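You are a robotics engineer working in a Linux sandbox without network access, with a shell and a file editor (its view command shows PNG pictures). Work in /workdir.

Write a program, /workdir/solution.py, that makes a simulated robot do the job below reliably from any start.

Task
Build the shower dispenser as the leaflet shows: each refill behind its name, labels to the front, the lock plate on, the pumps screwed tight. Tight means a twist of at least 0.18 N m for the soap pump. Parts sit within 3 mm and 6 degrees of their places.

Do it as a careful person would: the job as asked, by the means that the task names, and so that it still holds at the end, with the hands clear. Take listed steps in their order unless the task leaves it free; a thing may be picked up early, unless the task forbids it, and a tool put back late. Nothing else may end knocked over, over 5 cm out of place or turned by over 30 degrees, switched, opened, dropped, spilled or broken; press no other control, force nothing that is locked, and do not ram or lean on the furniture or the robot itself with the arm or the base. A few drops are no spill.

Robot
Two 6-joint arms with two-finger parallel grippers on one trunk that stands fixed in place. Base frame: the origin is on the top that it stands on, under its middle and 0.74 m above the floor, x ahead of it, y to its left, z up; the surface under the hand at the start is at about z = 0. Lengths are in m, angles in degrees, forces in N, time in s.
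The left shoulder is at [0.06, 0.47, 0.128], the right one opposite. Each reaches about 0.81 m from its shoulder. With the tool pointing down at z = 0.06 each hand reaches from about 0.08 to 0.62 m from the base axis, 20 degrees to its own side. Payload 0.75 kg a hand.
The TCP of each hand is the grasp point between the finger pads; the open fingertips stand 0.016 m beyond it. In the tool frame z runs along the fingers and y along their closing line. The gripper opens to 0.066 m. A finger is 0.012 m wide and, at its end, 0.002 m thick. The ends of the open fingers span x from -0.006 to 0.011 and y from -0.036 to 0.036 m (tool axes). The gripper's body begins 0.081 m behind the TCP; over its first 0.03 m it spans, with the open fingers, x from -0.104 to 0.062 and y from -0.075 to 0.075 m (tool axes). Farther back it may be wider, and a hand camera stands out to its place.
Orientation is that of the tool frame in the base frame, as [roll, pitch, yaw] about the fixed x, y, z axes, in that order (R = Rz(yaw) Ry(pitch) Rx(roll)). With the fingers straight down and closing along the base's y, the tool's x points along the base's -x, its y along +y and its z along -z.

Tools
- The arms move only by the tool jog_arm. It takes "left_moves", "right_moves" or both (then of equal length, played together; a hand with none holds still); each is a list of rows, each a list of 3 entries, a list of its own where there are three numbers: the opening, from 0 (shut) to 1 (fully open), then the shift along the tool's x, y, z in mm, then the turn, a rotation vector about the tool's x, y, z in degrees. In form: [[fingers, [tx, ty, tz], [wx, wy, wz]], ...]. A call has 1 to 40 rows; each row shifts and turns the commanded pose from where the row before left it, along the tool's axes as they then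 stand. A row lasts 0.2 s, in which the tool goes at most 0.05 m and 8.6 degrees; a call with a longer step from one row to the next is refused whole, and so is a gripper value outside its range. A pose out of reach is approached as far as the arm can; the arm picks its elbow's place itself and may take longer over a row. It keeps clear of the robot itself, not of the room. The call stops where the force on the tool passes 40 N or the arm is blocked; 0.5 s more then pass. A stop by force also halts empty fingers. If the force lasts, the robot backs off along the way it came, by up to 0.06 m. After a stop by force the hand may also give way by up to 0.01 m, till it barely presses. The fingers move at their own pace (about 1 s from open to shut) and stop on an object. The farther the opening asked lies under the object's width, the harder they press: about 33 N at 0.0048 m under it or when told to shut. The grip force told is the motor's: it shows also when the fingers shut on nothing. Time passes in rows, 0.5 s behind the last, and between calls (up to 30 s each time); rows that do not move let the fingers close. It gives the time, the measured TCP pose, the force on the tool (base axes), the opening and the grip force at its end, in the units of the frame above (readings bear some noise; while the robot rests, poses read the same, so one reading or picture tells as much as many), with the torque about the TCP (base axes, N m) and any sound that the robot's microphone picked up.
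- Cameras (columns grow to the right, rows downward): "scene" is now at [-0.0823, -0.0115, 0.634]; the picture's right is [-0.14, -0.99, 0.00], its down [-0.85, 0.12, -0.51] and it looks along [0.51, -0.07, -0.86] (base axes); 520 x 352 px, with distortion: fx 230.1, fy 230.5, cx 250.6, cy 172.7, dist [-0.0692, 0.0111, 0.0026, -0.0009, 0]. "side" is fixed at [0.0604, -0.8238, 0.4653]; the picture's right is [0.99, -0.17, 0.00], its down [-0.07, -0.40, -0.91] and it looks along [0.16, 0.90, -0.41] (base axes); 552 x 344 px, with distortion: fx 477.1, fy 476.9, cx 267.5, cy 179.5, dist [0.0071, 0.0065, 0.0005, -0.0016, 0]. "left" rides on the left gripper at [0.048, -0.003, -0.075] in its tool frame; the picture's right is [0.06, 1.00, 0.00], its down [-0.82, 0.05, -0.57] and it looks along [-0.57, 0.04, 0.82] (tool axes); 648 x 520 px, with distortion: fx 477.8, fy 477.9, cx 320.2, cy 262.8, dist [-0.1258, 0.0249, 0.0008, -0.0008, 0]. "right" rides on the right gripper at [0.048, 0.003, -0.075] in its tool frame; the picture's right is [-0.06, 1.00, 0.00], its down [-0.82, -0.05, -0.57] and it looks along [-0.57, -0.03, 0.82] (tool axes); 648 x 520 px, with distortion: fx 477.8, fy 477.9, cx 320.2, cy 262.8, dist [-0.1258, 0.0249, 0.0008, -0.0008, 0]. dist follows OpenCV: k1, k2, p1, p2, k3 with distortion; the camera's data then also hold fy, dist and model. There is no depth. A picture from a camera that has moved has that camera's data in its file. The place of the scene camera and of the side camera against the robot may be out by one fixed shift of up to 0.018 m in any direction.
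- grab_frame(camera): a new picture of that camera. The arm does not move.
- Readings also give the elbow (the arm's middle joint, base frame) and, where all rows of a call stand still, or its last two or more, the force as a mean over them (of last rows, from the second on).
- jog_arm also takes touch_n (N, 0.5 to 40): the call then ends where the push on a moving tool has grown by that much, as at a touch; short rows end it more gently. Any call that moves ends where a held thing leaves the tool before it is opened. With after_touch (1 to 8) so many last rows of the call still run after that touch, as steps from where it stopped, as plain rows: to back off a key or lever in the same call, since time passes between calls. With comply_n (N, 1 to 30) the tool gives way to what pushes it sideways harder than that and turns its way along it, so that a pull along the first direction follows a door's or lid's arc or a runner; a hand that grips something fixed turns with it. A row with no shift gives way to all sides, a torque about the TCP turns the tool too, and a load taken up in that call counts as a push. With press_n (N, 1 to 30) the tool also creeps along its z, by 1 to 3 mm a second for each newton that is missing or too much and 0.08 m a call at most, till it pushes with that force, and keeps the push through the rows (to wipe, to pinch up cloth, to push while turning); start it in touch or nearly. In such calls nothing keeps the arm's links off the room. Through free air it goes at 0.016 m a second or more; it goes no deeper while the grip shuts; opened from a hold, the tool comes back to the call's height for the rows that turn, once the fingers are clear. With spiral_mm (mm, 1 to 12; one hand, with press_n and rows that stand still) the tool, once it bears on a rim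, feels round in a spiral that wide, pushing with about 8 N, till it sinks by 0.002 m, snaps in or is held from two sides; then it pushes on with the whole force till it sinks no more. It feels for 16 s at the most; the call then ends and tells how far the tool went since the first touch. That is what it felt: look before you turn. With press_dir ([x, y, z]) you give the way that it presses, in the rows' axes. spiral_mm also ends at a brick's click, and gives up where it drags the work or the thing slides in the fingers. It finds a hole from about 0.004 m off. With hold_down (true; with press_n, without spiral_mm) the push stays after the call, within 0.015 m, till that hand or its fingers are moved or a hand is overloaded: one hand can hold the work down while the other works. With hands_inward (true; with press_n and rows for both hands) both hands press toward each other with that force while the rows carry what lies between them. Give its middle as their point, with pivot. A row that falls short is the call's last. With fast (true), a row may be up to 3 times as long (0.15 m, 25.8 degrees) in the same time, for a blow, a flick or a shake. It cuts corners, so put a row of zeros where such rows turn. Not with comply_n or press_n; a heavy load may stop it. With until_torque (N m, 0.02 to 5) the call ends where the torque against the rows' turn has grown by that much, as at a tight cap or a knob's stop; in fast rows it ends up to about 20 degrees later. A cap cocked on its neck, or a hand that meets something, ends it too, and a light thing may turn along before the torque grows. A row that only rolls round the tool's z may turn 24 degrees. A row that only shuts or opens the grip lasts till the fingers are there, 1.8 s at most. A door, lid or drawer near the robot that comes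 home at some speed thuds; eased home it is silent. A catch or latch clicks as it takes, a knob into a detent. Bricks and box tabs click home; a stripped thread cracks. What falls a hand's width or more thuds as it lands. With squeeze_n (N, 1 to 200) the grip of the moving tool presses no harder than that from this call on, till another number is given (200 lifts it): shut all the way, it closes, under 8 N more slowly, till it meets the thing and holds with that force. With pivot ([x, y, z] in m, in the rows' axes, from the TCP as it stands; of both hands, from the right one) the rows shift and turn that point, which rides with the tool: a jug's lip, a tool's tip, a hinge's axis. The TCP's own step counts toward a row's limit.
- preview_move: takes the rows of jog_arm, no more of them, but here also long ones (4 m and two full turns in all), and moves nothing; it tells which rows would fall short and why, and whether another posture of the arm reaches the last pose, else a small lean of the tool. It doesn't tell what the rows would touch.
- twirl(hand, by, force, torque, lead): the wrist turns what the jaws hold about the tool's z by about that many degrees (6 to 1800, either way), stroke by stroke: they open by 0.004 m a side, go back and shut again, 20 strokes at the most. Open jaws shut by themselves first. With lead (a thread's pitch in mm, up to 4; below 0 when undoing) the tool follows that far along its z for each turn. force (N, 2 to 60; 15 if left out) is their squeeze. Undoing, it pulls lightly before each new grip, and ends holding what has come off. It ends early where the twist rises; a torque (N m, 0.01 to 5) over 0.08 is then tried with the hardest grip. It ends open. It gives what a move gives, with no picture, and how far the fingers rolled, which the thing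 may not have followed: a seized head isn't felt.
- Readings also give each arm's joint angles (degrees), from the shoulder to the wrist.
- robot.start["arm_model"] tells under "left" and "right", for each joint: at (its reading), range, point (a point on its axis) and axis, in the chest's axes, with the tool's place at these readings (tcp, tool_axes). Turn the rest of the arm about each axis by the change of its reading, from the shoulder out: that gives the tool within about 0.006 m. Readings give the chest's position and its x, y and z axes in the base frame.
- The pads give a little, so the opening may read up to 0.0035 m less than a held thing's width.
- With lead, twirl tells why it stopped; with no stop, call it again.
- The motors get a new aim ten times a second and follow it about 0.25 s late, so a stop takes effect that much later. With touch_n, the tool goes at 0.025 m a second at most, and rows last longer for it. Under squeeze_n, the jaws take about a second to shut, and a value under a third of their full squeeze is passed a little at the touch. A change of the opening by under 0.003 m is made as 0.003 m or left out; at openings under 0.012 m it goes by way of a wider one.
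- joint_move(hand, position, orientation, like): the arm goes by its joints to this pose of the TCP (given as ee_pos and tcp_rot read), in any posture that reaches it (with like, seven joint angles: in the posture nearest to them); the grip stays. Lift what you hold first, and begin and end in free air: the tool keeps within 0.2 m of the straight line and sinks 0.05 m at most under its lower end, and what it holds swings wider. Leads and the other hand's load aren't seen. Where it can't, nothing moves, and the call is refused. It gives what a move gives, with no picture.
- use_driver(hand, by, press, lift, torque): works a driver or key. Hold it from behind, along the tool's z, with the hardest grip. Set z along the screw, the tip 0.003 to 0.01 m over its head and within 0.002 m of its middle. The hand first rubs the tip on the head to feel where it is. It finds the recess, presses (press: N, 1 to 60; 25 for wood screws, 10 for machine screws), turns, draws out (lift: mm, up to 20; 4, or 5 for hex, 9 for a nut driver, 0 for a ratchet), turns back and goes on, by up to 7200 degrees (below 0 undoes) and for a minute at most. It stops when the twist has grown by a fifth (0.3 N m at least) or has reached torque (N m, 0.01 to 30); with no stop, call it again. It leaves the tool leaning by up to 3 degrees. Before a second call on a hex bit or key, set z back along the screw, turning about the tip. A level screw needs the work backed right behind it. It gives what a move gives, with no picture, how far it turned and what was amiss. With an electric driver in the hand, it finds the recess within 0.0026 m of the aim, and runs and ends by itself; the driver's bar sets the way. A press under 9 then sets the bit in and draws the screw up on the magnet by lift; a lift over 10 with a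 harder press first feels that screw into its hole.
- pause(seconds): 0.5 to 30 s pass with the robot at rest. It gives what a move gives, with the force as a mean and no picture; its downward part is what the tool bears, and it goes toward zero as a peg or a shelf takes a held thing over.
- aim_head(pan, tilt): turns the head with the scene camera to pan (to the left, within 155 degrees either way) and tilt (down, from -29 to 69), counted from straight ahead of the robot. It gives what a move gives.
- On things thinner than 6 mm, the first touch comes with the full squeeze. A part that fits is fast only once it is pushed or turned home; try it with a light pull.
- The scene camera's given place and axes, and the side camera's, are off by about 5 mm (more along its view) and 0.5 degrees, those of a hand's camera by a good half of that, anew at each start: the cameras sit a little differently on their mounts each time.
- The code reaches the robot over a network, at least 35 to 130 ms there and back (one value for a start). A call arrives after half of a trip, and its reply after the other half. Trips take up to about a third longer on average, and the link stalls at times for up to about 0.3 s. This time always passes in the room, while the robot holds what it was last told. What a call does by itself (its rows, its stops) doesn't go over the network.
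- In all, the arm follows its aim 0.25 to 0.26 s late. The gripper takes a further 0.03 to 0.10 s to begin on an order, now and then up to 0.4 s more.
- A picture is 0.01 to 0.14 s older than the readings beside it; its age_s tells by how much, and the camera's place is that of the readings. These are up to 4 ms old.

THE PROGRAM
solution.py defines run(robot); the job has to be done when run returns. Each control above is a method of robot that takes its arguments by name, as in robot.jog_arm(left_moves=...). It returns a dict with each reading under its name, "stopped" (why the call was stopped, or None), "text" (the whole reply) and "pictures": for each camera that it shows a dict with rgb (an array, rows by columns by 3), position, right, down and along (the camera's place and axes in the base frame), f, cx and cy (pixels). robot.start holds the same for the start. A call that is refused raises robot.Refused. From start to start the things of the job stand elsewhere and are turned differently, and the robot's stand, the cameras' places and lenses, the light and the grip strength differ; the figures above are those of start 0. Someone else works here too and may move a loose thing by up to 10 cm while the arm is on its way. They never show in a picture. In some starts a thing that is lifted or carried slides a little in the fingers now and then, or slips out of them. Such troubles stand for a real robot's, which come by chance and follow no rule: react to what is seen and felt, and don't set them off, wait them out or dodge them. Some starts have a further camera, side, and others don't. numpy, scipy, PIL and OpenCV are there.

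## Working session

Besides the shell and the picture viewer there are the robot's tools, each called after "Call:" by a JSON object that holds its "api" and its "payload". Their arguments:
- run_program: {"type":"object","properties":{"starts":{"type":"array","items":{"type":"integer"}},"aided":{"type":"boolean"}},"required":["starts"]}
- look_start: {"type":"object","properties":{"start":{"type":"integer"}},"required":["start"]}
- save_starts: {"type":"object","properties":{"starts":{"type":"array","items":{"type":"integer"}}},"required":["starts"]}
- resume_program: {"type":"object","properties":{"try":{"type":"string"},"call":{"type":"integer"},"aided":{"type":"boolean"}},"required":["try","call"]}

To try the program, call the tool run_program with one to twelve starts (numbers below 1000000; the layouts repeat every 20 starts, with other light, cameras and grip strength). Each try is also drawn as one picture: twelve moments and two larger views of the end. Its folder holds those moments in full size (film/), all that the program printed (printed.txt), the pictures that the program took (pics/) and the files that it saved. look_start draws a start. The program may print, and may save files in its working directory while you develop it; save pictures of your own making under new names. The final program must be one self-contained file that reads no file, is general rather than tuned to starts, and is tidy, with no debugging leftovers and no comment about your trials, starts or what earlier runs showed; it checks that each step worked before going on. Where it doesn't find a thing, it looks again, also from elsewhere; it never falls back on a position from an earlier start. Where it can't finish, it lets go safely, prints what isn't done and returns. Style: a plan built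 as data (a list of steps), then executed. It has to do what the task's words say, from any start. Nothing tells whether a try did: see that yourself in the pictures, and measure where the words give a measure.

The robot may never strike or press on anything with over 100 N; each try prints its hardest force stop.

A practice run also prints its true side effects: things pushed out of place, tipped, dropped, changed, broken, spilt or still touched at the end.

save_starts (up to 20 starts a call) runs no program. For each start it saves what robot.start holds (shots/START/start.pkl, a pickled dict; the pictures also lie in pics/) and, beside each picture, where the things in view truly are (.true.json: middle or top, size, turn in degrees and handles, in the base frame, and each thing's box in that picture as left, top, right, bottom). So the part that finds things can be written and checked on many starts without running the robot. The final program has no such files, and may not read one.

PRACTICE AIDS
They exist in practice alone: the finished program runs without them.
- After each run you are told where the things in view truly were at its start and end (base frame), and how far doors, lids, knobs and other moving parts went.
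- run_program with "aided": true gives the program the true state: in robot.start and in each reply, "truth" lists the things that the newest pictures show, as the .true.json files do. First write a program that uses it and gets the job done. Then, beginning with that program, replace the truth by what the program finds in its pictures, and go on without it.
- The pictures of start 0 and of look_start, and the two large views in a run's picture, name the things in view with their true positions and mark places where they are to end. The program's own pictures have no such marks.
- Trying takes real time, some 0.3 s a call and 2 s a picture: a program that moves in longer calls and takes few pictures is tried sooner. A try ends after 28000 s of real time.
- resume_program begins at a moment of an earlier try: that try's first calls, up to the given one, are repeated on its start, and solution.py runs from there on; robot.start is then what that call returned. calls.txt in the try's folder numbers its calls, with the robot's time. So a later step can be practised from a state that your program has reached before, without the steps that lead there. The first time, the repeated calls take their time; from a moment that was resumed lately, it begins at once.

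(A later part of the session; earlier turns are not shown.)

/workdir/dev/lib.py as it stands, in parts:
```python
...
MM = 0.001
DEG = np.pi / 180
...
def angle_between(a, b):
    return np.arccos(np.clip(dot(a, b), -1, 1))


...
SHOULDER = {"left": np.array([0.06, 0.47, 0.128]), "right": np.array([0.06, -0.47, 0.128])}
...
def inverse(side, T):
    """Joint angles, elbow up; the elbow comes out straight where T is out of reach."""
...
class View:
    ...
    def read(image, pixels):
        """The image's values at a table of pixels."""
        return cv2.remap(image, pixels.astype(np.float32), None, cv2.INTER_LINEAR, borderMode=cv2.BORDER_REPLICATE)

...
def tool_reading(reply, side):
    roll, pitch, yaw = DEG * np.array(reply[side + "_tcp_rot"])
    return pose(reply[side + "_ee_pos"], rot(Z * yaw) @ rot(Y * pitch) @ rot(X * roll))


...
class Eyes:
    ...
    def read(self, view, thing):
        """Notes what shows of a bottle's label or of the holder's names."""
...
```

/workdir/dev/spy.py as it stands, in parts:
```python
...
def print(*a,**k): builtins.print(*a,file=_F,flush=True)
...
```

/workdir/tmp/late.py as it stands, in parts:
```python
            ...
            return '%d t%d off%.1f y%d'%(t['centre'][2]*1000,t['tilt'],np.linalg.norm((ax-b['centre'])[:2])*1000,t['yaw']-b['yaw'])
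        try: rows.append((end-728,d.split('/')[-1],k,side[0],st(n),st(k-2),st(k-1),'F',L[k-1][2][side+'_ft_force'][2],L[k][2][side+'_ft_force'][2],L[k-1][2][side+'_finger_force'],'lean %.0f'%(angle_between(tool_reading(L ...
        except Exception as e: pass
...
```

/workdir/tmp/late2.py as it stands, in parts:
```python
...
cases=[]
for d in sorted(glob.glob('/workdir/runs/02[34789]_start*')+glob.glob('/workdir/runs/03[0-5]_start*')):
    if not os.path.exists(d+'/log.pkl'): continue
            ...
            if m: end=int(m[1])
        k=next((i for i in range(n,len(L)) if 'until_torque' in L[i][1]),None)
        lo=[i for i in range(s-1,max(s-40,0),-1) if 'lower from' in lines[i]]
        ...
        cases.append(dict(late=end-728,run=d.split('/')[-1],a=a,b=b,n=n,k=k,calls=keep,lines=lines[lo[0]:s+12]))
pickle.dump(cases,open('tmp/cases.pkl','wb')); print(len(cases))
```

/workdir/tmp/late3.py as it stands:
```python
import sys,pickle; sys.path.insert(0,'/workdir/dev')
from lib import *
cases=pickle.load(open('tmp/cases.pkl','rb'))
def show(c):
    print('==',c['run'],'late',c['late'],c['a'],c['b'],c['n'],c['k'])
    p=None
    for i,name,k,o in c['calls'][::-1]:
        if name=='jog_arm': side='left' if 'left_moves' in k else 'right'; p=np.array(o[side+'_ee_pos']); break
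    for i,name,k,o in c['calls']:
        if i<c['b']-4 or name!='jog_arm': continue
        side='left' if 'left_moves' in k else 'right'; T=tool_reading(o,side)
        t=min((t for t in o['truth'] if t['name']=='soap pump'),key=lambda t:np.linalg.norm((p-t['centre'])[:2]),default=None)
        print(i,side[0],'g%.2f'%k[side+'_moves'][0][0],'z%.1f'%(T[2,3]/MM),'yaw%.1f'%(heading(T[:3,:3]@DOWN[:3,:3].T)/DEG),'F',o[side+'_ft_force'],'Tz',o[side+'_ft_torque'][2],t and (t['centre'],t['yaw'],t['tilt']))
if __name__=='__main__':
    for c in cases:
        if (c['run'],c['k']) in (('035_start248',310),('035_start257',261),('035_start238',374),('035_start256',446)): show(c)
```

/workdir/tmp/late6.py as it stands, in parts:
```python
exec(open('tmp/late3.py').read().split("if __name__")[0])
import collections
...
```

Call:
{"api": "run_program", "payload": {"starts": [312,313,314,315,316,317,318,319,320,324,327,328], "aided": true}}

```text
start 312: the program ran to its end; ended at 963 s after 572 calls; force stops 0; side effects: none; picture: runs/037_start312/film.png
truly, at the start (base frame, m): dispenser holder middle [0.365, -0.058, 0.07], turned -94.0 degrees; shampoo refill middle [0.357, 0.206, 0.06], turned 34.0 degrees; conditioner refill middle [0.3, 0.33, 0.06], turned -115.0 degrees; body wash refill middle [0.267, 0.224, 0.06], turned 98.0 degrees; lock plate middle [0.188, -0.039, 0.019], turned -66.0 degrees; soap pump middle [0.273, -0.298, 0.07], turned -8.0 degrees; soap pump middle [0.337, -0.307, 0.07], turned -8.0 degrees; soap pump middle [0.403, -0.317, 0.07], turned -8.0 degrees; pump stand middle [0.339, -0.299, 0.037], turned -98.0 degrees; plate rest middle [0.188, -0.039, 0.008], turned -66.0 degrees; leaflet middle [0.646, -0.023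, 0.133], turned -87.0 degrees
truly, at the end (base frame, m): dispenser holder middle [0.365, -0.058, 0.07], turned -94.0 degrees; shampoo refill middle [0.369, 0.021, 0.074], turned -94.0 degrees; conditioner refill middle [0.365, -0.058, 0.074], turned -95.0 degrees; body wash refill middle [0.36, -0.138, 0.074], turned -95.0 degrees; lock plate middle [0.366, -0.059, 0.117], turned -94.0 degrees; soap pump middle [0.353, -0.138, 0.104], turned -94.0 degrees; soap pump middle [0.358, -0.058, 0.104], turned -92.0 degrees; soap pump middle [0.363, 0.023, 0.104], turned -108.0 degrees; pump stand middle [0.337, -0.301, 0.037], turned -98.0 degrees
The dispenser is built. END calls 573 cpu 168

start 313: the program ran to its end; ended at 1215 s after 659 calls; force stops 0; side effects: none; picture: runs/037_start313/film.png
truly, at the start (base frame, m): dispenser holder middle [0.404, -0.056, 0.07], turned 82.0 degrees; shampoo refill middle [0.462, 0.152, 0.06], turned -147.0 degrees; conditioner refill middle [0.374, 0.221, 0.06], turned -8.0 degrees; body wash refill middle [0.239, 0.174, 0.06], turned -70.0 degrees; lock plate middle [0.221, -0.03, 0.019], turned -90.0 degrees; soap pump middle [0.201, -0.28, 0.07], turned -37.0 degrees; soap pump middle [0.252, -0.319, 0.07], turned -37.0 degrees; soap pump middle [0.305, -0.358, 0.07], turned -37.0 degrees; pump stand middle [0.258, -0.313, 0.037], turned -127.0 degrees; plate rest middle [0.221, -0.03, 0.008], turned -90.0 degrees; leaflet middle [0.612, 0.061, 0.133], turned -89.0 degrees
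truly, at the end (base frame, m): dispenser holder middle [0.353, -0.022, 0.07], turned 81.0 degrees; shampoo refill middle [0.341, -0.101, 0.074], turned 79.0 degrees; conditioner refill middle [0.353, -0.022, 0.074], turned 80.0 degrees; body wash refill middle [0.366, 0.057, 0.074], turned 80.0 degrees; lock plate middle [0.354, -0.022, 0.117], turned 81.0 degrees; soap pump middle [0.372, 0.056, 0.104], turned 81.0 degrees; soap pump middle [0.36, -0.023, 0.104], turned 81.0 degrees; soap pump middle [0.348, -0.102, 0.104], turned 80.0 degrees; pump stand middle [0.255, -0.314, 0.037], turned -127.0 degrees
The dispenser is built. END calls 660 cpu 294

start 314: the program ran to its end; ended at 1280 s after 713 calls; force stops 0; side effects: none; picture: runs/037_start314/film.png
truly, at the start (base frame, m): dispenser holder middle [0.378, -0.083, 0.07], turned -82.0 degrees; shampoo refill middle [0.388, 0.13, 0.06], turned -101.0 degrees; conditioner refill middle [0.256, 0.245, 0.06], turned -98.0 degrees; body wash refill middle [0.297, 0.143, 0.06], turned -67.0 degrees; lock plate middle [0.195, -0.073, 0.019], turned -72.0 degrees; soap pump middle [0.296, -0.356, 0.07], turned 22.0 degrees; soap pump middle [0.355, -0.332, 0.07], turned 22.0 degrees; soap pump middle [0.417, -0.307, 0.07], turned 22.0 degrees; pump stand middle [0.353, -0.324, 0.037], turned -68.0 degrees; plate rest middle [0.195, -0.073, 0.008], turned -72.0 degrees; leaflet middle [0.618, -0.073, 0.133], turned -101.0 degrees
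truly, at the end (base frame, m): dispenser holder middle [0.378, -0.084, 0.07], turned -82.0 degrees; shampoo refill middle [0.367, -0.004, 0.074], turned -84.0 degrees; conditioner refill middle [0.378, -0.083, 0.074], turned -84.0 degrees; body wash refill middle [0.389, -0.163, 0.074], turned -84.0 degrees; lock plate middle [0.379, -0.083, 0.117], turned -82.0 degrees; soap pump middle [0.383, -0.164, 0.104], turned -82.0 degrees; soap pump middle [0.361, -0.005, 0.104], turned -82.0 degrees; soap pump middle [0.371, -0.084, 0.104], turned -82.0 degrees; pump stand middle [0.352, -0.324, 0.037], turned -68.0 degrees; plate rest middle [0.195, -0.073, 0.008], turned -72.0 degrees
The dispenser is built. END calls 714 cpu 314

start 315: the program ran to its end; ended at 993 s after 596 calls; force stops 0; side effects: none; picture: runs/037_start315/film.png
truly, at the start (base frame, m): dispenser holder middle [0.289, 0.044, 0.07], turned 87.0 degrees; shampoo refill middle [0.333, 0.27, 0.06], turned -84.0 degrees; conditioner refill middle [0.325, 0.349, 0.06], turned -22.0 degrees; body wash refill middle [0.133, 0.232, 0.06], turned -66.0 degrees; lock plate middle [0.159, -0.037, 0.019], turned -105.0 degrees; soap pump middle [0.165, -0.291, 0.07], turned 17.0 degrees; soap pump middle [0.227, -0.272, 0.07], turned 17.0 degrees; soap pump middle [0.354, -0.354, 0.013], turned 144.0 degrees; leaflet middle [0.551, 0.099, 0.133], turned -96.0 degrees; pump stand middle [0.225, -0.263, 0.037], turned -73.0 degrees; plate rest middle [0.159, -0.037, 0.008], turned -105.0 degrees
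truly, at the end (base frame, m): dispenser holder middle [0.289, 0.044, 0.07], turned 87.0 degrees; shampoo refill middle [0.285, -0.036, 0.074], turned 85.0 degrees; conditioner refill middle [0.289, 0.044, 0.074], turned 85.0 degrees; body wash refill middle [0.293, 0.123, 0.074], turned 87.0 degrees; lock plate middle [0.289, 0.044, 0.117], turned -93.0 degrees; soap pump middle [0.3, 0.123, 0.104], turned 87.0 degrees; soap pump middle [0.296, 0.044, 0.104], turned 87.0 degrees; soap pump middle [0.292, -0.037, 0.104], turned 86.0 degrees; pump stand middle [0.225, -0.265, 0.037], turned -73.0 degrees; leaflet middle [0.551, 0.099, 0.133], turned -96.0 degrees
The dispenser is built. END calls 597 cpu 181

start 316: the program ran to its end; ended at 826 s after 489 calls; force stops 0; side effects: none; picture: runs/037_start316/film.png
truly, at the start (base frame, m): dispenser holder middle [0.308, -0.041, 0.07], turned 94.0 degrees; shampoo refill middle [0.354, 0.152, 0.06], turned 0.0 degrees; conditioner refill middle [0.243, 0.344, 0.06], turned 26.0 degrees; body wash refill middle [0.266, 0.195, 0.06], turned -72.0 degrees; lock plate middle [0.17, -0.054, 0.019], turned -103.0 degrees; soap pump middle [0.135, -0.32, 0.07], turned 15.0 degrees; soap pump middle [0.197, -0.304, 0.07], turned 15.0 degrees; soap pump middle [0.261, -0.287, 0.07], turned 15.0 degrees; pump stand middle [0.196, -0.296, 0.037], turned -75.0 degrees; leaflet middle [0.578, -0.009, 0.133], turned -87.0 degrees; plate rest middle [0.17, -0.054, 0.008], turned -103.0 degrees
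truly, at the end (base frame, m): dispenser holder middle [0.308, -0.041, 0.07], turned 94.0 degrees; shampoo refill middle [0.312, -0.121, 0.074], turned 92.0 degrees; conditioner refill middle [0.308, -0.041, 0.074], turned 92.0 degrees; body wash refill middle [0.303, 0.039, 0.074], turned 92.0 degrees; lock plate middle [0.308, -0.041, 0.117], turned -86.0 degrees; soap pump middle [0.319, -0.121, 0.104], turned 93.0 degrees; soap pump middle [0.314, -0.041, 0.104], turned 94.0 degrees; soap pump middle [0.309, 0.039, 0.104], turned 94.0 degrees; pump stand middle [0.195, -0.298, 0.037], turned -76.0 degrees
The dispenser is built. END calls 490 cpu 158

start 317: the program ran to its end; ended at 909 s after 543 calls; force stops 0; side effects: none; picture: runs/037_start317/film.png
truly, at the start (base frame, m): dispenser holder middle [0.299, -0.07, 0.07], turned 92.0 degrees; shampoo refill middle [0.412, 0.08, 0.06], turned -82.0 degrees; conditioner refill middle [0.438, 0.279, 0.06], turned 4.0 degrees; body wash refill middle [0.227, 0.145, 0.06], turned 127.0 degrees; lock plate middle [0.168, -0.086, 0.019], turned -100.0 degrees; soap pump middle [0.187, -0.344, 0.07], turned -18.0 degrees; soap pump middle [0.248, -0.364, 0.07], turned -18.0 degrees; soap pump middle [0.311, -0.384, 0.07], turned -18.0 degrees; leaflet middle [0.544, -0.192, 0.133], turned -82.0 degrees; pump stand middle [0.251, -0.356, 0.037], turned -108.0 degrees; plate rest middle [0.168, -0.086, 0.008], turned -100.0 degrees
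truly, at the end (base frame, m): dispenser holder middle [0.299, -0.07, 0.07], turned 92.0 degrees; shampoo refill middle [0.302, -0.15, 0.074], turned 90.0 degrees; conditioner refill middle [0.299, -0.07, 0.074], turned 90.0 degrees; body wash refill middle [0.296, 0.01, 0.074], turned 90.0 degrees; lock plate middle [0.3, -0.07, 0.117], turned -88.0 degrees; soap pump middle [0.303, 0.011, 0.104], turned 92.0 degrees; soap pump middle [0.309, -0.15, 0.104], turned 90.0 degrees; soap pump middle [0.306, -0.072, 0.104], turned 73.0 degrees; pump stand middle [0.25, -0.358, 0.037], turned -108.0 degrees; leaflet middle [0.544, -0.192, 0.133], turned -82.0 degrees; plate rest middle [0.168, -0.085, 0.008], turned -100.0 degrees
The dispenser is built. END calls 544 cpu 164

start 318: the program ran to its end; ended at 954 s after 565 calls; force stops 0; side effects: none; picture: runs/037_start318/film.png
truly, at the start (base frame, m): dispenser holder middle [0.328, -0.028, 0.07], turned -68.0 degrees; shampoo refill middle [0.387, 0.24, 0.06], turned 124.0 degrees; conditioner refill middle [0.213, 0.327, 0.06], turned -110.0 degrees; body wash refill middle [0.185, 0.188, 0.06], turned -15.0 degrees; lock plate middle [0.156, -0.048, 0.019], turned -73.0 degrees; soap pump middle [0.23, -0.312, 0.07], turned 18.0 degrees; soap pump middle [0.291, -0.293, 0.07], turned 18.0 degrees; soap pump middle [0.354, -0.273, 0.07], turned 18.0 degrees; leaflet middle [0.569, 0.042, 0.133], turned -93.0 degrees; pump stand middle [0.29, -0.285, 0.037], turned -72.0 degrees; plate rest middle [0.156, -0.048, 0.008], turned -73.0 degrees
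truly, at the end (base frame, m): dispenser holder middle [0.328, -0.028, 0.07], turned -68.0 degrees; shampoo refill middle [0.297, 0.046, 0.074], turned -68.0 degrees; conditioner refill middle [0.328, -0.027, 0.074], turned -68.0 degrees; body wash refill middle [0.358, -0.102, 0.074], turned -70.0 degrees; lock plate middle [0.328, -0.028, 0.117], turned -68.0 degrees; soap pump middle [0.352, -0.104, 0.104], turned -69.0 degrees; soap pump middle [0.321, -0.028, 0.104], turned -82.0 degrees; soap pump middle [0.291, 0.045, 0.104], turned -82.0 degrees; pump stand middle [0.289, -0.285, 0.037], turned -72.0 degrees
The dispenser is built. END calls 566 cpu 168

start 319: the program ran to its end; ended at 1051 s after 666 calls; force stops 0; side effects: none; picture: runs/037_start319/film.png
truly, at the start (base frame, m): dispenser holder middle [0.376, -0.005, 0.07], turned 89.0 degrees; shampoo refill middle [0.368, 0.204, 0.06], turned 169.0 degrees; conditioner refill middle [0.32, 0.368, 0.06], turned -126.0 degrees; body wash refill middle [0.187, 0.263, 0.06], turned -72.0 degrees; lock plate middle [0.264, 0.005, 0.019], turned -83.0 degrees; soap pump middle [0.269, -0.262, 0.07], turned 10.0 degrees; soap pump middle [0.333, -0.25, 0.07], turned 10.0 degrees; soap pump middle [0.398, -0.239, 0.07], turned 10.0 degrees; pump stand middle [0.332, -0.242, 0.037], turned -80.0 degrees; plate rest middle [0.264, 0.005, 0.008], turned -83.0 degrees; leaflet middle [0.608, 0.002, 0.133], turned -91.0 degrees
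truly, at the end (base frame, m): dispenser holder middle [0.376, -0.005, 0.07], turned 89.0 degrees; shampoo refill middle [0.375, -0.085, 0.074], turned 87.0 degrees; conditioner refill middle [0.376, -0.005, 0.074], turned 88.0 degrees; body wash refill middle [0.377, 0.075, 0.074], turned 88.0 degrees; lock plate middle [0.376, -0.004, 0.117], turned -91.0 degrees; soap pump middle [0.384, 0.075, 0.104], turned 90.0 degrees; soap pump middle [0.383, -0.005, 0.104], turned 90.0 degrees; soap pump middle [0.382, -0.085, 0.104], turned 89.0 degrees; pump stand middle [0.331, -0.244, 0.037], turned -80.0 degrees
The dispenser is built. END calls 667 cpu 177

start 320: the program ran to its end; ended at 881 s after 547 calls; force stops 0; side effects: none; picture: runs/037_start320/film.png
truly, at the start (base frame, m): dispenser holder middle [0.342, -0.083, 0.07], turned 81.0 degrees; shampoo refill middle [0.343, 0.152, 0.06], turned 67.0 degrees; conditioner refill middle [0.23, 0.263, 0.06], turned 62.0 degrees; body wash refill middle [0.16, 0.169, 0.06], turned -78.0 degrees; lock plate middle [0.171, -0.106, 0.019], turned -107.0 degrees; soap pump middle [0.144, -0.336, 0.07], turned -9.0 degrees; soap pump middle [0.207, -0.346, 0.07], turned -9.0 degrees; soap pump middle [0.273, -0.356, 0.07], turned -9.0 degrees; leaflet middle [0.539, -0.061, 0.133], turned -87.0 degrees; pump stand middle [0.209, -0.338, 0.037], turned -99.0 degrees; plate rest middle [0.171, -0.106, 0.008], turned -107.0 degrees
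truly, at the end (base frame, m): dispenser holder middle [0.342, -0.083, 0.07], turned 81.0 degrees; shampoo refill middle [0.33, -0.162, 0.074], turned 79.0 degrees; conditioner refill middle [0.342, -0.083, 0.074], turned 79.0 degrees; body wash refill middle [0.355, -0.004, 0.074], turned 79.0 degrees; lock plate middle [0.343, -0.083, 0.117], turned -99.0 degrees; soap pump middle [0.336, -0.163, 0.104], turned 81.0 degrees; soap pump middle [0.349, -0.084, 0.104], turned 79.0 degrees; soap pump middle [0.361, -0.005, 0.104], turned 81.0 degrees; pump stand middle [0.209, -0.339, 0.037], turned -100.0 degrees; plate rest middle [0.171, -0.106, 0.008], turned -107.0 degrees; leaflet middle [0.539, -0.061, 0.133], turned -87.0 degrees
The dispenser is built. END calls 548 cpu 155

start 324: the program ran to its end; ended at 1124 s after 655 calls; force stops 0; side effects: none; picture: runs/037_start324/film.png
truly, at the start (base frame, m): dispenser holder middle [0.379, -0.006, 0.07], turned -104.0 degrees; shampoo refill middle [0.45, 0.247, 0.06], turned -105.0 degrees; conditioner refill middle [0.432, 0.339, 0.06], turned -106.0 degrees; body wash refill middle [0.242, 0.259, 0.06], turned 20.0 degrees; lock plate middle [0.194, 0.021, 0.019], turned -97.0 degrees; soap pump middle [0.246, -0.251, 0.07], turned -14.0 degrees; soap pump middle [0.309, -0.266, 0.07], turned -14.0 degrees; soap pump middle [0.373, -0.282, 0.07], turned -14.0 degrees; plate rest middle [0.194, 0.021, 0.008], turned -97.0 degrees; pump stand middle [0.311, -0.259, 0.037], turned -104.0 degrees; leaflet middle [0.613, 0.157, 0.133], turned -86.0 degrees
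truly, at the end (base frame, m): dispenser holder middle [0.414, 0.054, 0.07], turned -105.0 degrees; shampoo refill middle [0.434, 0.131, 0.074], turned -106.0 degrees; conditioner refill middle [0.414, 0.054, 0.074], turned -106.0 degrees; body wash refill middle [0.394, -0.024, 0.074], turned -106.0 degrees; lock plate middle [0.414, 0.053, 0.117], turned -104.0 degrees; soap pump middle [0.428, 0.134, 0.104], turned -110.0 degrees; soap pump middle [0.388, -0.022, 0.104], turned -105.0 degrees; soap pump middle [0.408, 0.055, 0.104], turned -103.0 degrees; pump stand middle [0.31, -0.26, 0.037], turned -103.0 degrees; leaflet middle [0.613, 0.157, 0.133], turned -86.0 degrees
The dispenser is built. END calls 656 cpu 199

start 327: the program ran to its end; ended at 928 s after 558 calls; force stops 0; side effects: none; picture: runs/037_start327/film.png
truly, at the start (base frame, m): dispenser holder middle [0.363, 0.008, 0.07], turned 103.0 degrees; shampoo refill middle [0.468, 0.232, 0.06], turned 163.0 degrees; conditioner refill middle [0.355, 0.343, 0.06], turned -75.0 degrees; body wash refill middle [0.236, 0.243, 0.06], turned -117.0 degrees; lock plate middle [0.23, -0.005, 0.019], turned -85.0 degrees; soap pump middle [0.299, -0.301, 0.07], turned 0.0 degrees; soap pump middle [0.364, -0.301, 0.07], turned 0.0 degrees; soap pump middle [0.43, -0.302, 0.07], turned 0.0 degrees; plate rest middle [0.23, -0.005, 0.008], turned -85.0 degrees; pump stand middle [0.364, -0.293, 0.037], turned -90.0 degrees; leaflet middle [0.625, -0.045, 0.133], turned -87.0 degrees
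truly, at the end (base frame, m): dispenser holder middle [0.363, 0.008, 0.07], turned 103.0 degrees; shampoo refill middle [0.381, -0.07, 0.074], turned 101.0 degrees; conditioner refill middle [0.363, 0.008, 0.074], turned 101.0 degrees; body wash refill middle [0.345, 0.086, 0.074], turned 101.0 degrees; lock plate middle [0.363, 0.008, 0.117], turned -77.0 degrees; soap pump middle [0.352, 0.087, 0.104], turned 102.0 degrees; soap pump middle [0.37, 0.009, 0.104], turned 102.0 degrees; soap pump middle [0.388, -0.069, 0.104], turned 103.0 degrees; pump stand middle [0.362, -0.296, 0.037], turned -90.0 degrees
The dispenser is built. END calls 559 cpu 170

start 328: the program ran to its end; ended at 1039 s after 619 calls; force stops 0; side effects: none; picture: runs/037_start328/film.png
truly, at the start (base frame, m): dispenser holder middle [0.374, 0.03, 0.07], turned -95.0 degrees; shampoo refill middle [0.382, 0.249, 0.06], turned -89.0 degrees; conditioner refill middle [0.386, 0.406, 0.06], turned -32.0 degrees; body wash refill middle [0.296, 0.297, 0.06], turned 154.0 degrees; lock plate middle [0.215, 0.103, 0.019], turned -76.0 degrees; soap pump middle [0.323, -0.236, 0.07], turned -3.0 degrees; soap pump middle [0.387, -0.239, 0.07], turned -3.0 degrees; soap pump middle [0.453, -0.243, 0.07], turned -3.0 degrees; plate rest middle [0.215, 0.103, 0.008], turned -76.0 degrees; pump stand middle [0.388, -0.231, 0.037], turned -93.0 degrees; leaflet middle [0.599, 0.159, 0.133], turned -80.0 degrees
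truly, at the end (base frame, m): dispenser holder middle [0.374, 0.03, 0.07], turned -95.0 degrees; shampoo refill middle [0.381, 0.109, 0.074], turned -94.0 degrees; conditioner refill middle [0.374, 0.03, 0.074], turned -96.0 degrees; body wash refill middle [0.367, -0.05, 0.074], turned -96.0 degrees; lock plate middle [0.374, 0.03, 0.117], turned 85.0 degrees; soap pump middle [0.374, 0.111, 0.104], turned -105.0 degrees; soap pump middle [0.36, -0.049, 0.104], turned -96.0 degrees; soap pump middle [0.367, 0.031, 0.104], turned -94.0 degrees; pump stand middle [0.387, -0.232, 0.037], turned -94.0 degrees; leaflet middle [0.599, 0.159, 0.133], turned -80.0 degrees; plate rest middle [0.214, 0.103, 0.008], turned -76.0 degrees
The dispenser is built. END calls 620 cpu 174
```

```bash
cd /workdir && export OMP_NUM_THREADS=1 && for d in runs/037_*; do echo -n "${d#runs/}: "; grep -E 'started|tight True \[|: the |: no |STOP' $d/spy.txt | sed -E 's/.*started (.*)/s\1/; s/.*now ([0-9]+).*/=\1/' | cut -c1-90 | tr '\n' ' '; echo; done
sed -e "s#glob.glob('/workdir/runs/02\[34789\]_start\*')+glob.glob('/workdir/runs/03\[0-5\]_start\*')#glob.glob('/workdir/runs/'+sys.argv[1]+'_start*')#; s#tmp/cases.pkl#tmp/cases2.pkl#; s#k=next((i for i in range(n,len(L)) if 'until_torque'#k=next((i for i in range(n,len(L)) if 'until_torque'#" tmp/late2.py > tmp/late7.py; python tmp/late7.py 037
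cat > tmp/late8.py <<'E'
exec(open('tmp/late3.py').read().split("if __name__")[0].replace('cases.pkl','cases2.pkl').replace("c['b']-4","c['b']-3"))
for c in cases:
    if abs(c['late'])>4: show(c)
E
python tmp/late8.py | cut -c1-125
```

```text
037_start312: s36 =742 s50 =727 s50 =729 
037_start313: look over the holder: the holder is not where it was   # 145 jog_arm STOP stopped in row 4 (left hand): the held thing left the tool; the comma put the conditioner behind its name: the conditioner slipped out of the fingers   # 205 jog_arm STOP stopped in row 9 (left hand): the held thing left the tool; the comma put the body wash behind its name: the body wash slipped out of the fingers put the body wash behind its name: the body wash is not where it was put the lock plate on: the pump stand has been moved s28 =727 s50 =728 s50 =728 
037_start314:   # 47 jog_arm STOP stopped in row 3 (left hand): the held thing left the tool; the comman put the body wash behind its name: the body wash slipped out of the fingers put the body wash behind its name: the body wash is not where it was put the body wash behind its name: the body wash is not where it was put the body wash behind its name: the body wash slipped out of the fingers put the body wash behind its name: the body wash is not where it was put the shampoo behind its name: the pump stand has been moved s49 =729 s50 =728 s50 =728 
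037_start315: s21 =727 s50 =728 s8 =729 
037_start316: s50 =728 s50 =728 s50 =728 
037_start317: s50 =727 s50 =728   # 442 jog_arm STOP stopped in row 4 (right hand): the torque grew by the amount asked; t s7 =729 =746 
037_start318: s50 =740 s50 =741 s50 =729 
037_start319: s36 =727 s50 =728 s50 =728 
037_start320: s50 =728 s50 =729 s50 =727 
037_start324: put the body wash behind its name: the holder has been moved s14 =731 s14 =728 s43 =728 
037_start327: s7 =728 set a pump on the conditioner: the pump doesn't go in s50 =727 s50 =728 
037_start328: s14 =738 s28 =727 s50 =728 
36
== 037_start312 late 14 248 262 267 283
259 r g0.00 z159.9 yaw-160.2 F [0.8, 1.2, 2.2] Tz 0.05 ([0.364, 0.021, 0.119], -85.0, 1)
260 r g0.00 z154.5 yaw-160.2 F [0.7, 3.6, 3.1] Tz -0.02 ([0.364, 0.019, 0.114], -85.0, 1)
261 r g0.00 z150.9 yaw-160.3 F [-1.6, -2.0, 3.8] Tz 0.05 ([0.364, 0.02, 0.11], -85.0, 0)
262 r g0.00 z151.0 yaw-160.2 F [-2.2, -0.4, 6.4] Tz -0.14 ([0.364, 0.021, 0.11], -85.0, 0)
264 r g0.00 z150.3 yaw163.3 F [-5.1, -15.2, -3.5] Tz 0.19 ([0.365, 0.025, 0.11], -121.0, 0)
265 r g0.74 z150.8 yaw163.2 F [-4.0, -13.1, -2.4] Tz 0.05 ([0.365, 0.025, 0.11], -121.0, 0)
266 r g0.74 z194.0 yaw161.9 F [0.4, -0.8, -2.5] Tz 0.11 ([0.365, 0.025, 0.11], -121.0, 0)
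268 l g0.74 z279.4 yaw-20.9 F [3.5, -1.4, 3.0] Tz 0.03 ([0.365, 0.025, 0.11], -121.0, 0)
269 r g0.74 z285.3 yaw161.9 F [1.0, 0.0, -4.0] Tz -0.01 ([0.365, 0.025, 0.11], -121.0, 0)
270 r g0.74 z278.1 yaw13.0 F [5.6, 2.2, 3.1] Tz 0.08 ([0.365, 0.025, 0.11], -121.0, 0)
271 r g0.74 z277.8 yaw13.2 F [-4.3, -2.3, -4.1] Tz 0.12 ([0.365, 0.025, 0.11], -121.0, 0)
272 l g0.74 z282.8 yaw-0.4 F [-5.4, 7.5, -4.8] Tz -0.05 ([0.365, 0.025, 0.11], -121.0, 0)
273 l g0.74 z197.5 yaw0.3 F [-8.3, 10.7, -3.6] Tz -0.06 ([0.365, 0.025, 0.11], -121.0, 0)
275 l g0.74 z191.6 yaw0.5 F [9.6, -13.8, 4.2] Tz -0.03 ([0.365, 0.025, 0.11], -121.0, 0)
276 l g0.74 z197.7 yaw0.5 F [-5.5, 7.5, -4.1] Tz -0.04 ([0.365, 0.025, 0.11], -121.0, 0)
277 l g0.74 z153.7 yaw0.1 F [-5.4, 8.5, -1.3] Tz 0.05 ([0.365, 0.025, 0.11], -121.0, 0)
278 l g0.74 z146.5 yaw0.1 F [-7.6, 11.7, -3.8] Tz 0.04 ([0.365, 0.025, 0.11], -121.0, 0)
279 l g0.74 z149.6 yaw-0.0 F [-3.8, 4.9, -0.7] Tz 0.07 ([0.365, 0.025, 0.11], -121.0, 0)
280 l g0.74 z146.6 yaw-0.0 F [6.1, -10.2, 1.9] Tz 0.04 ([0.365, 0.025, 0.11], -121.0, 0)
281 l g0.74 z147.0 yaw0.1 F [4.7, -6.6, -0.1] Tz 0.04 ([0.365, 0.025, 0.11], -121.0, 0)
282 l g0.00 z146.2 yaw0.1 F [3.9, -6.6, 0.3] Tz 0.03 ([0.364, 0.025, 0.11], -121.0, 0)
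283 l g0.00 z144.6 yaw143.1 F [5.2, -7.8, 0.2] Tz 0.13 ([0.372, 0.016, 0.108], 22.0, 1)
== 037_start318 late 12 225 239 244 257
236 r g0.00 z156.7 yaw44.4 F [2.2, 4.2, 2.7] Tz 0.07 ([0.293, 0.045, 0.118], -60.0, 0)
237 r g0.00 z150.6 yaw44.4 F [0.5, 2.6, 2.7] Tz 0.1 ([0.293, 0.044, 0.112], -60.0, 0)
238 r g0.00 z148.4 yaw44.4 F [-0.2, 2.7, 8.3] Tz 0.06 ([0.293, 0.043, 0.11], -60.0, 0)
239 r g0.00 z148.4 yaw44.4 F [-0.1, 4.2, 9.5] Tz -0.13 ([0.293, 0.044, 0.11], -60.0, 1)
241 r g0.00 z146.7 yaw-4.5 F [-4.4, -13.7, -2.0] Tz 0.15 ([0.292, 0.048, 0.11], -109.0, 0)
242 r g0.74 z146.7 yaw-4.7 F [0.8, 2.1, 1.8] Tz 0.03 ([0.292, 0.049, 0.11], -109.0, 0)
243 r g0.74 z193.4 yaw-4.6 F [-0.8, -1.7, -4.2] Tz -0.04 ([0.292, 0.049, 0.11], -109.0, 0)
245 l g0.74 z277.5 yaw-15.6 F [1.8, -1.2, 1.9] Tz 0.04 ([0.292, 0.049, 0.11], -109.0, 0)
246 r g0.74 z279.2 yaw-3.9 F [-0.3, 1.5, -4.1] Tz -0.03 ([0.292, 0.049, 0.11], -109.0, 0)
247 r g0.74 z286.6 yaw15.8 F [5.5, 2.2, 2.5] Tz -0.11 ([0.292, 0.049, 0.11], -109.0, 0)
248 r g0.74 z281.4 yaw16.1 F [0.2, 0.2, 2.9] Tz -0.04 ([0.292, 0.049, 0.11], -109.0, 0)
249 l g0.74 z280.3 yaw15.8 F [-5.7, 11.2, -7.8] Tz -0.14 ([0.292, 0.049, 0.11], -109.0, 0)
250 l g0.74 z193.4 yaw16.1 F [1.5, -3.4, 2.7] Tz 0.07 ([0.292, 0.049, 0.11], -109.0, 0)
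252 l g0.74 z196.0 yaw16.6 F [6.4, -8.8, 1.9] Tz -0.1 ([0.292, 0.049, 0.11], -109.0, 0)
253 l g0.74 z147.3 yaw16.7 F [6.7, -10.3, 0.9] Tz -0.09 ([0.292, 0.049, 0.11], -109.0, 0)
254 l g0.74 z148.3 yaw16.7 F [-4.1, 7.7, -1.8] Tz -0.04 ([0.292, 0.049, 0.11], -109.0, 0)
255 l g0.74 z148.2 yaw16.7 F [-4.5, 10.0, -2.7] Tz -0.07 ([0.292, 0.049, 0.11], -109.0, 0)
256 l g0.00 z148.1 yaw17.0 F [0.9, -1.8, 4.8] Tz -0.12 ([0.292, 0.048, 0.11], -109.0, 0)
257 l g0.00 z146.3 yaw137.1 F [5.2, -8.7, 4.1] Tz 0.12 ([0.299, 0.039, 0.108], 11.0, 1)
== 037_start318 late 13 362 375 380 388
372 r g0.00 z164.3 yaw59.9 F [7.3, 8.4, 1.9] Tz -0.04 ([0.322, -0.031, 0.124], -60.0, 0)
373 r g0.00 z156.0 yaw59.8 F [6.1, 10.8, 1.6] Tz 0.05 ([0.322, -0.031, 0.116], -60.0, 0)
374 r g0.00 z150.0 yaw59.7 F [1.0, 2.0, 3.6] Tz 0.0 ([0.322, -0.032, 0.11], -60.0, 0)
375 r g0.00 z149.8 yaw59.6 F [-0.1, 0.0, 8.9] Tz 0.1 ([0.323, -0.031, 0.11], -60.0, 0)
377 r g0.00 z148.0 yaw9.8 F [-5.9, -8.8, -2.1] Tz 0.12 ([0.322, -0.025, 0.11], -110.0, 0)
378 r g0.74 z147.8 yaw9.5 F [-5.1, -9.0, -3.5] Tz 0.11 ([0.322, -0.025, 0.11], -110.0, 0)
379 r g0.74 z196.8 yaw9.7 F [0.5, 1.3, -3.4] Tz -0.08 ([0.322, -0.025, 0.11], -110.0, 0)
381 r g0.74 z242.4 yaw10.2 F [-4.9, -10.7, -7.1] Tz -0.05 ([0.322, -0.025, 0.11], -110.0, 0)
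382 r g0.74 z241.5 yaw-168.6 F [2.7, 3.3, 3.2] Tz -0.05 ([0.322, -0.025, 0.11], -110.0, 0)
383 r g0.74 z198.4 yaw-169.0 F [-3.7, -5.3, -1.0] Tz -0.11 ([0.322, -0.025, 0.11], -110.0, 0)
385 r g0.74 z148.1 yaw-169.5 F [7.7, 10.3, 2.0] Tz -0.1 ([0.322, -0.025, 0.11], -110.0, 0)
386 r g0.74 z150.1 yaw-169.5 F [0.8, 0.9, -3.1] Tz -0.07 ([0.322, -0.025, 0.11], -110.0, 0)
387 r g0.00 z151.2 yaw-169.5 F [0.4, -1.1, -0.4] Tz -0.09 ([0.322, -0.025, 0.11], -110.0, 0)
388 r g0.00 z148.7 yaw-94.2 F [5.8, 6.9, 0.0] Tz 0.09 ([0.324, -0.033, 0.107], -34.0, 0)
== 037_start328 late 10 262 284 289 302
281 r g0.00 z156.3 yaw-159.6 F [0.9, 3.6, 2.7] Tz -0.02 ([0.373, 0.109, 0.115], -87.0, 0)
282 r g0.00 z154.3 yaw-159.5 F [1.9, 5.3, 1.8] Tz -0.07 ([0.373, 0.108, 0.113], -87.0, 0)
283 r g0.00 z152.1 yaw-159.6 F [-2.0, -11.1, -0.2] Tz 0.16 ([0.372, 0.108, 0.11], -87.0, 1)
284 r g0.00 z151.9 yaw-159.6 F [-0.4, -2.5, 2.7] Tz -0.08 ([0.373, 0.109, 0.11], -87.0, 0)
286 r g0.00 z153.7 yaw-176.1 F [-1.3, -15.8, -1.3] Tz 0.1 ([0.374, 0.11, 0.11], -101.0, 0)
287 r g0.74 z153.4 yaw-175.8 F [-0.9, -5.5, -0.3] Tz 0.03 ([0.374, 0.111, 0.11], -101.0, 0)
288 r g0.74 z175.9 yaw-175.8 F [2.5, 10.5, -1.1] Tz 0.09 ([0.374, 0.111, 0.11], -101.0, 0)
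290 l g0.74 z279.7 yaw-13.9 F [0.6, -1.0, 1.8] Tz 0.01 ([0.374, 0.111, 0.11], -101.0, 0)
291 r g0.74 z293.6 yaw-176.5 F [1.0, 5.3, -1.1] Tz 0.04 ([0.374, 0.111, 0.11], -101.0, 0)
292 r g0.74 z282.2 yaw13.6 F [5.2, 1.5, 3.9] Tz 0.1 ([0.374, 0.111, 0.11], -101.0, 0)
293 r g0.74 z277.9 yaw13.6 F [-5.6, -2.1, -4.9] Tz 0.03 ([0.374, 0.111, 0.11], -101.0, 0)
294 l g0.74 z281.0 yaw26.9 F [-9.2, 10.2, -8.0] Tz -0.07 ([0.374, 0.111, 0.11], -101.0, 0)
295 l g0.74 z197.4 yaw27.7 F [8.8, -9.1, 3.2] Tz 0.06 ([0.374, 0.111, 0.11], -101.0, 0)
297 l g0.74 z150.6 yaw28.6 F [7.8, -8.6, 2.2] Tz 0.07 ([0.374, 0.111, 0.11], -101.0, 0)
298 l g0.74 z151.8 yaw28.7 F [-4.5, 5.8, -2.5] Tz 0.01 ([0.374, 0.111, 0.11], -101.0, 0)
299 l g0.74 z152.5 yaw28.6 F [-6.2, 7.4, -2.2] Tz 0.04 ([0.374, 0.111, 0.11], -101.0, 0)
300 l g0.00 z152.8 yaw28.6 F [-5.9, 6.1, -0.7] Tz 0.05 ([0.374, 0.111, 0.11], -101.0, 0)
301 l g0.00 z152.6 yaw28.6 F [-1.0, 1.9, 11.5] Tz 0.07 ([0.374, 0.111, 0.11], -101.0, 0)
302 l g0.00 z150.5 yaw148.6 F [2.7, -3.7, 4.3] Tz 0.09 ([0.383, 0.102, 0.108], 19.0, 1)
```

```bash
cd /workdir && export OMP_NUM_THREADS=1 && cat > tmp/late9.py <<'E'
exec(open('tmp/late3.py').read().split("if __name__")[0].replace('cases.pkl','cases2.pkl'))
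np.set_printoptions(precision=1,suppress=True)
out=[]
for c in cases:
    J=[(i,k,o) for i,n,k,o in c['calls'] if n=='jog_arm']
    n=next(n for n,j in enumerate(J) if 'until_torque' in j[1]); i,k,o=J[n]
    side='left' if 'left_moves' in k else 'right'; T=[tool_reading(j[2],side) for j in J[n-2:n+1]]; q=[inverse(side,t)/DEG for t in T]
    F=[j[2][side+'_ft_force'][2] for j in J[n-2:n+1]]
    out.append((round(np.linalg.norm((T[1][:3,3]-SHOULDER[side])[:2]),2),c['late'],c['run'][4:],'lean %.0f'%(angle_between(T[1][:3,2],-Z)/DEG),'Fz',F,'dz %.1f'%((T[2][2,3]-T[1][2,3])/MM),'dq',(q[2]-q[1])[:3],'rows',len(k[side+'_moves'])))
for r in sorted(out): print(*r)
E
python tmp/late9.py; grep -n -B1 -A3 'not where\|been moved' runs/037_start313/spy.txt | grep -i 'holder' | head -4 | cut -c1-150;  grep -A3 'holder has been moved' runs/037_start324/spy.txt | cut -c1-150; grep -B12 "doesn't go in" runs/037_start327/spy.txt | cut -c1-150
```

```text
0.4 1 start317 lean 3 Fz [8.4, 9.4, -0.1] dz -0.1 dq [ 0. -0.  0.] rows 11
0.41 -1 start320 lean 25 Fz [4.6, 14.0, 2.3] dz -0.3 dq [ -5.   11.7 -18. ] rows 9
0.43 0 start316 lean 21 Fz [12.2, 14.5, 2.3] dz -1.1 dq [ -3.8  11.1 -17.2] rows 9
0.45 0 start314 lean 5 Fz [6.3, 14.4, 4.2] dz -0.5 dq [ 0.3 -2.2  3.3] rows 10
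0.45 1 start312 lean 3 Fz [3.6, 12.3, 4.5] dz -0.1 dq [ 0.7 -0.8  1.2] rows 9
0.46 0 start313 lean 3 Fz [9.8, 12.1, 0.5] dz -0.2 dq [ 0.1  0.4 -0.6] rows 10
0.47 0 start317 lean 3 Fz [4.0, 11.6, -1.4] dz -0.2 dq [ 0.2  0.4 -0.6] rows 9
0.47 1 start318 lean 4 Fz [6.6, 14.2, 1.7] dz -0.9 dq [ 0.5  0.4 -0.4] rows 9
0.48 1 start315 lean 51 Fz [6.6, 8.5, 2.0] dz -0.5 dq [ 3.5 -1.3  2. ] rows 3
0.48 1 start320 lean 12 Fz [2.1, 10.2, -2.1] dz -0.2 dq [ -0.5   7.5 -12.1] rows 9
0.5 0 start314 lean 9 Fz [5.7, 10.6, -1.1] dz -1.1 dq [ 3.3  2.8 -4.4] rows 9
0.5 0 start316 lean 12 Fz [6.2, 14.3, 1.7] dz -0.9 dq [  0.2   8.2 -13.4] rows 9
0.5 0 start319 lean 9 Fz [8.0, 10.9, -3.2] dz -0.7 dq [ -0.2   7.5 -12.4] rows 9
0.51 0 start327 lean 13 Fz [6.3, 9.5, -0.6] dz -0.6 dq [  1.2   7.8 -12.9] rows 9
0.51 3 start324 lean 67 Fz [4.3, 9.3, 0.5] dz 0.0 dq [ -1.    8.9 -15.9] rows 4
0.51 13 start318 lean 10 Fz [3.6, 8.9, -2.1] dz -1.8 dq [ 3.1  3.2 -5.2] rows 9
0.52 -1 start312 lean 13 Fz [2.7, 11.2, -1.1] dz -0.3 dq [ 2.5  5.1 -8.3] rows 9
0.53 -1 start317 lean 21 Fz [6.4, 4.5, -1.2] dz 1.0 dq [  2.2  14.9 -25.5] rows 9
0.53 0 start328 lean 13 Fz [9.4, 12.1, -1.6] dz 1.8 dq [ 2.6  4.7 -7.7] rows 9
0.54 0 start313 lean 12 Fz [0.5, 8.4, -1.4] dz 0.2 dq [  2.2   6.5 -10.9] rows 9
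0.55 0 start320 lean 21 Fz [4.9, 9.1, -2.1] dz 0.8 dq [  5.3   9.4 -15.5] rows 9
0.55 0 start324 lean 35 Fz [5.2, 6.8, 0.8] dz 2.6 dq [  2.4  24.6 -44. ] rows 9
0.55 1 start314 lean 18 Fz [8.9, 10.5, -1.4] dz -1.1 dq [  3.8  13.  -22.4] rows 9
0.56 0 start315 lean 21 Fz [7.0, 3.5, -4.7] dz -0.4 dq [  5.   10.2 -17.4] rows 9
0.56 0 start319 lean 21 Fz [2.8, 10.5, -3.9] dz -3.0 dq [  4.8  10.9 -18.4] rows 9
0.56 12 start318 lean 18 Fz [8.3, 9.5, -2.0] dz -1.7 dq [  4.4  12.3 -21.4] rows 9
0.57 -1 start327 lean 21 Fz [4.6, 8.6, -2.8] dz 0.5 dq [  5.4   7.6 -12.8] rows 9
0.57 0 start316 lean 22 Fz [5.9, 3.3, -2.3] dz -0.7 dq [  5.7   8.  -13.4] rows 9
0.58 14 start312 lean 33 Fz [3.8, 6.4, -3.5] dz -0.7 dq [  3.   17.  -30.2] rows 7
0.59 -1 start328 lean 38 Fz [6.8, 9.5, -2.2] dz 2.3 dq [  2.7  15.9 -28.5] rows 6
0.61 -1 start313 lean 35 Fz [1.9, 7.7, -3.8] dz 1.2 dq [  3.3  13.8 -24.9] rows 6
0.62 -1 start319 lean 40 Fz [2.4, 7.5, -2.5] dz -3.4 dq [  5.8  18.7 -33.6] rows 7
0.62 0 start327 lean 34 Fz [7.1, 9.1, 2.7] dz 0.5 dq [ 1.7 -1.   1.8] rows 3
0.63 -1 start315 lean 41 Fz [8.1, 8.4, -2.1] dz 0.1 dq [  3.3  11.9 -21.7] rows 5
0.63 0 start324 lean 53 Fz [2.4, 5.4, -2.4] dz 0.7 dq [  1.7  11.  -20.5] rows 4
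0.66 10 start328 lean 65 Fz [-0.2, 2.7, -1.3] dz 1.8 dq [  1.8  15.  -28.7] rows 4
23:look over the holder: the holder is not where it was
24-#25   detect holder 0.91 (None, array([346.01, -18.13,  71.53]), '', 0)
put the body wash behind its name: the holder has been moved
#39   detect holder 0.83 (None, array([411.85,  61.23,  71.62]), '', 0)
#39  pick body wash left tilt 20
#43   see *body  0.58{-1.8 9.4 -0.2 -0.1 t0/0}
#298   see *pump 0.82{-2.8 3.0 1.4 0.3 t1/0} lock  0.90 body  0.85
#318   see *pump 0.83{-3.5 3.2 1.3 0.6 t1/0} lock  0.83 condi 0.84
#318   stroke ['left'] now 728 guess 728 z 32.6 tight True [0.13, 0.13, 0.12, 0.2, 0.13, 0.13, 0.15, 0.13, 0.14, 0.19, 0.29, 0.39, 0.59]
#318 t=525 cpu=117 STEP set a pump on the conditioner
#318  pick pump right tilt 20
#323   see *pump 0.89{-0.4 3.8 0.3 0.4 t2/2} pump  0.76 pump 0.93
#327   see *pump 0.86{-0.3 3.8 0.4 0.4 t2/2} pump  0.81
#331   see *pump 0.78{-0.4 4.3 -0.0 0.4 t2/2} pump 0.90
#331   picked 0.0299 in hand [ 0.95  0.23  0.46 -0.2  -0.85 -3.23]
#331  set_down pump on conditioner [361.3   11.05  52.08]
#335   see *pump 0.81{-2.8 3.9 1.1 -0.5 t7/6} pump 0.88 lock  0.89
#335 SLID pump [ 1.26 -1.17 -0.02] 14
set a pump on the conditioner: the pump doesn't go in
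```

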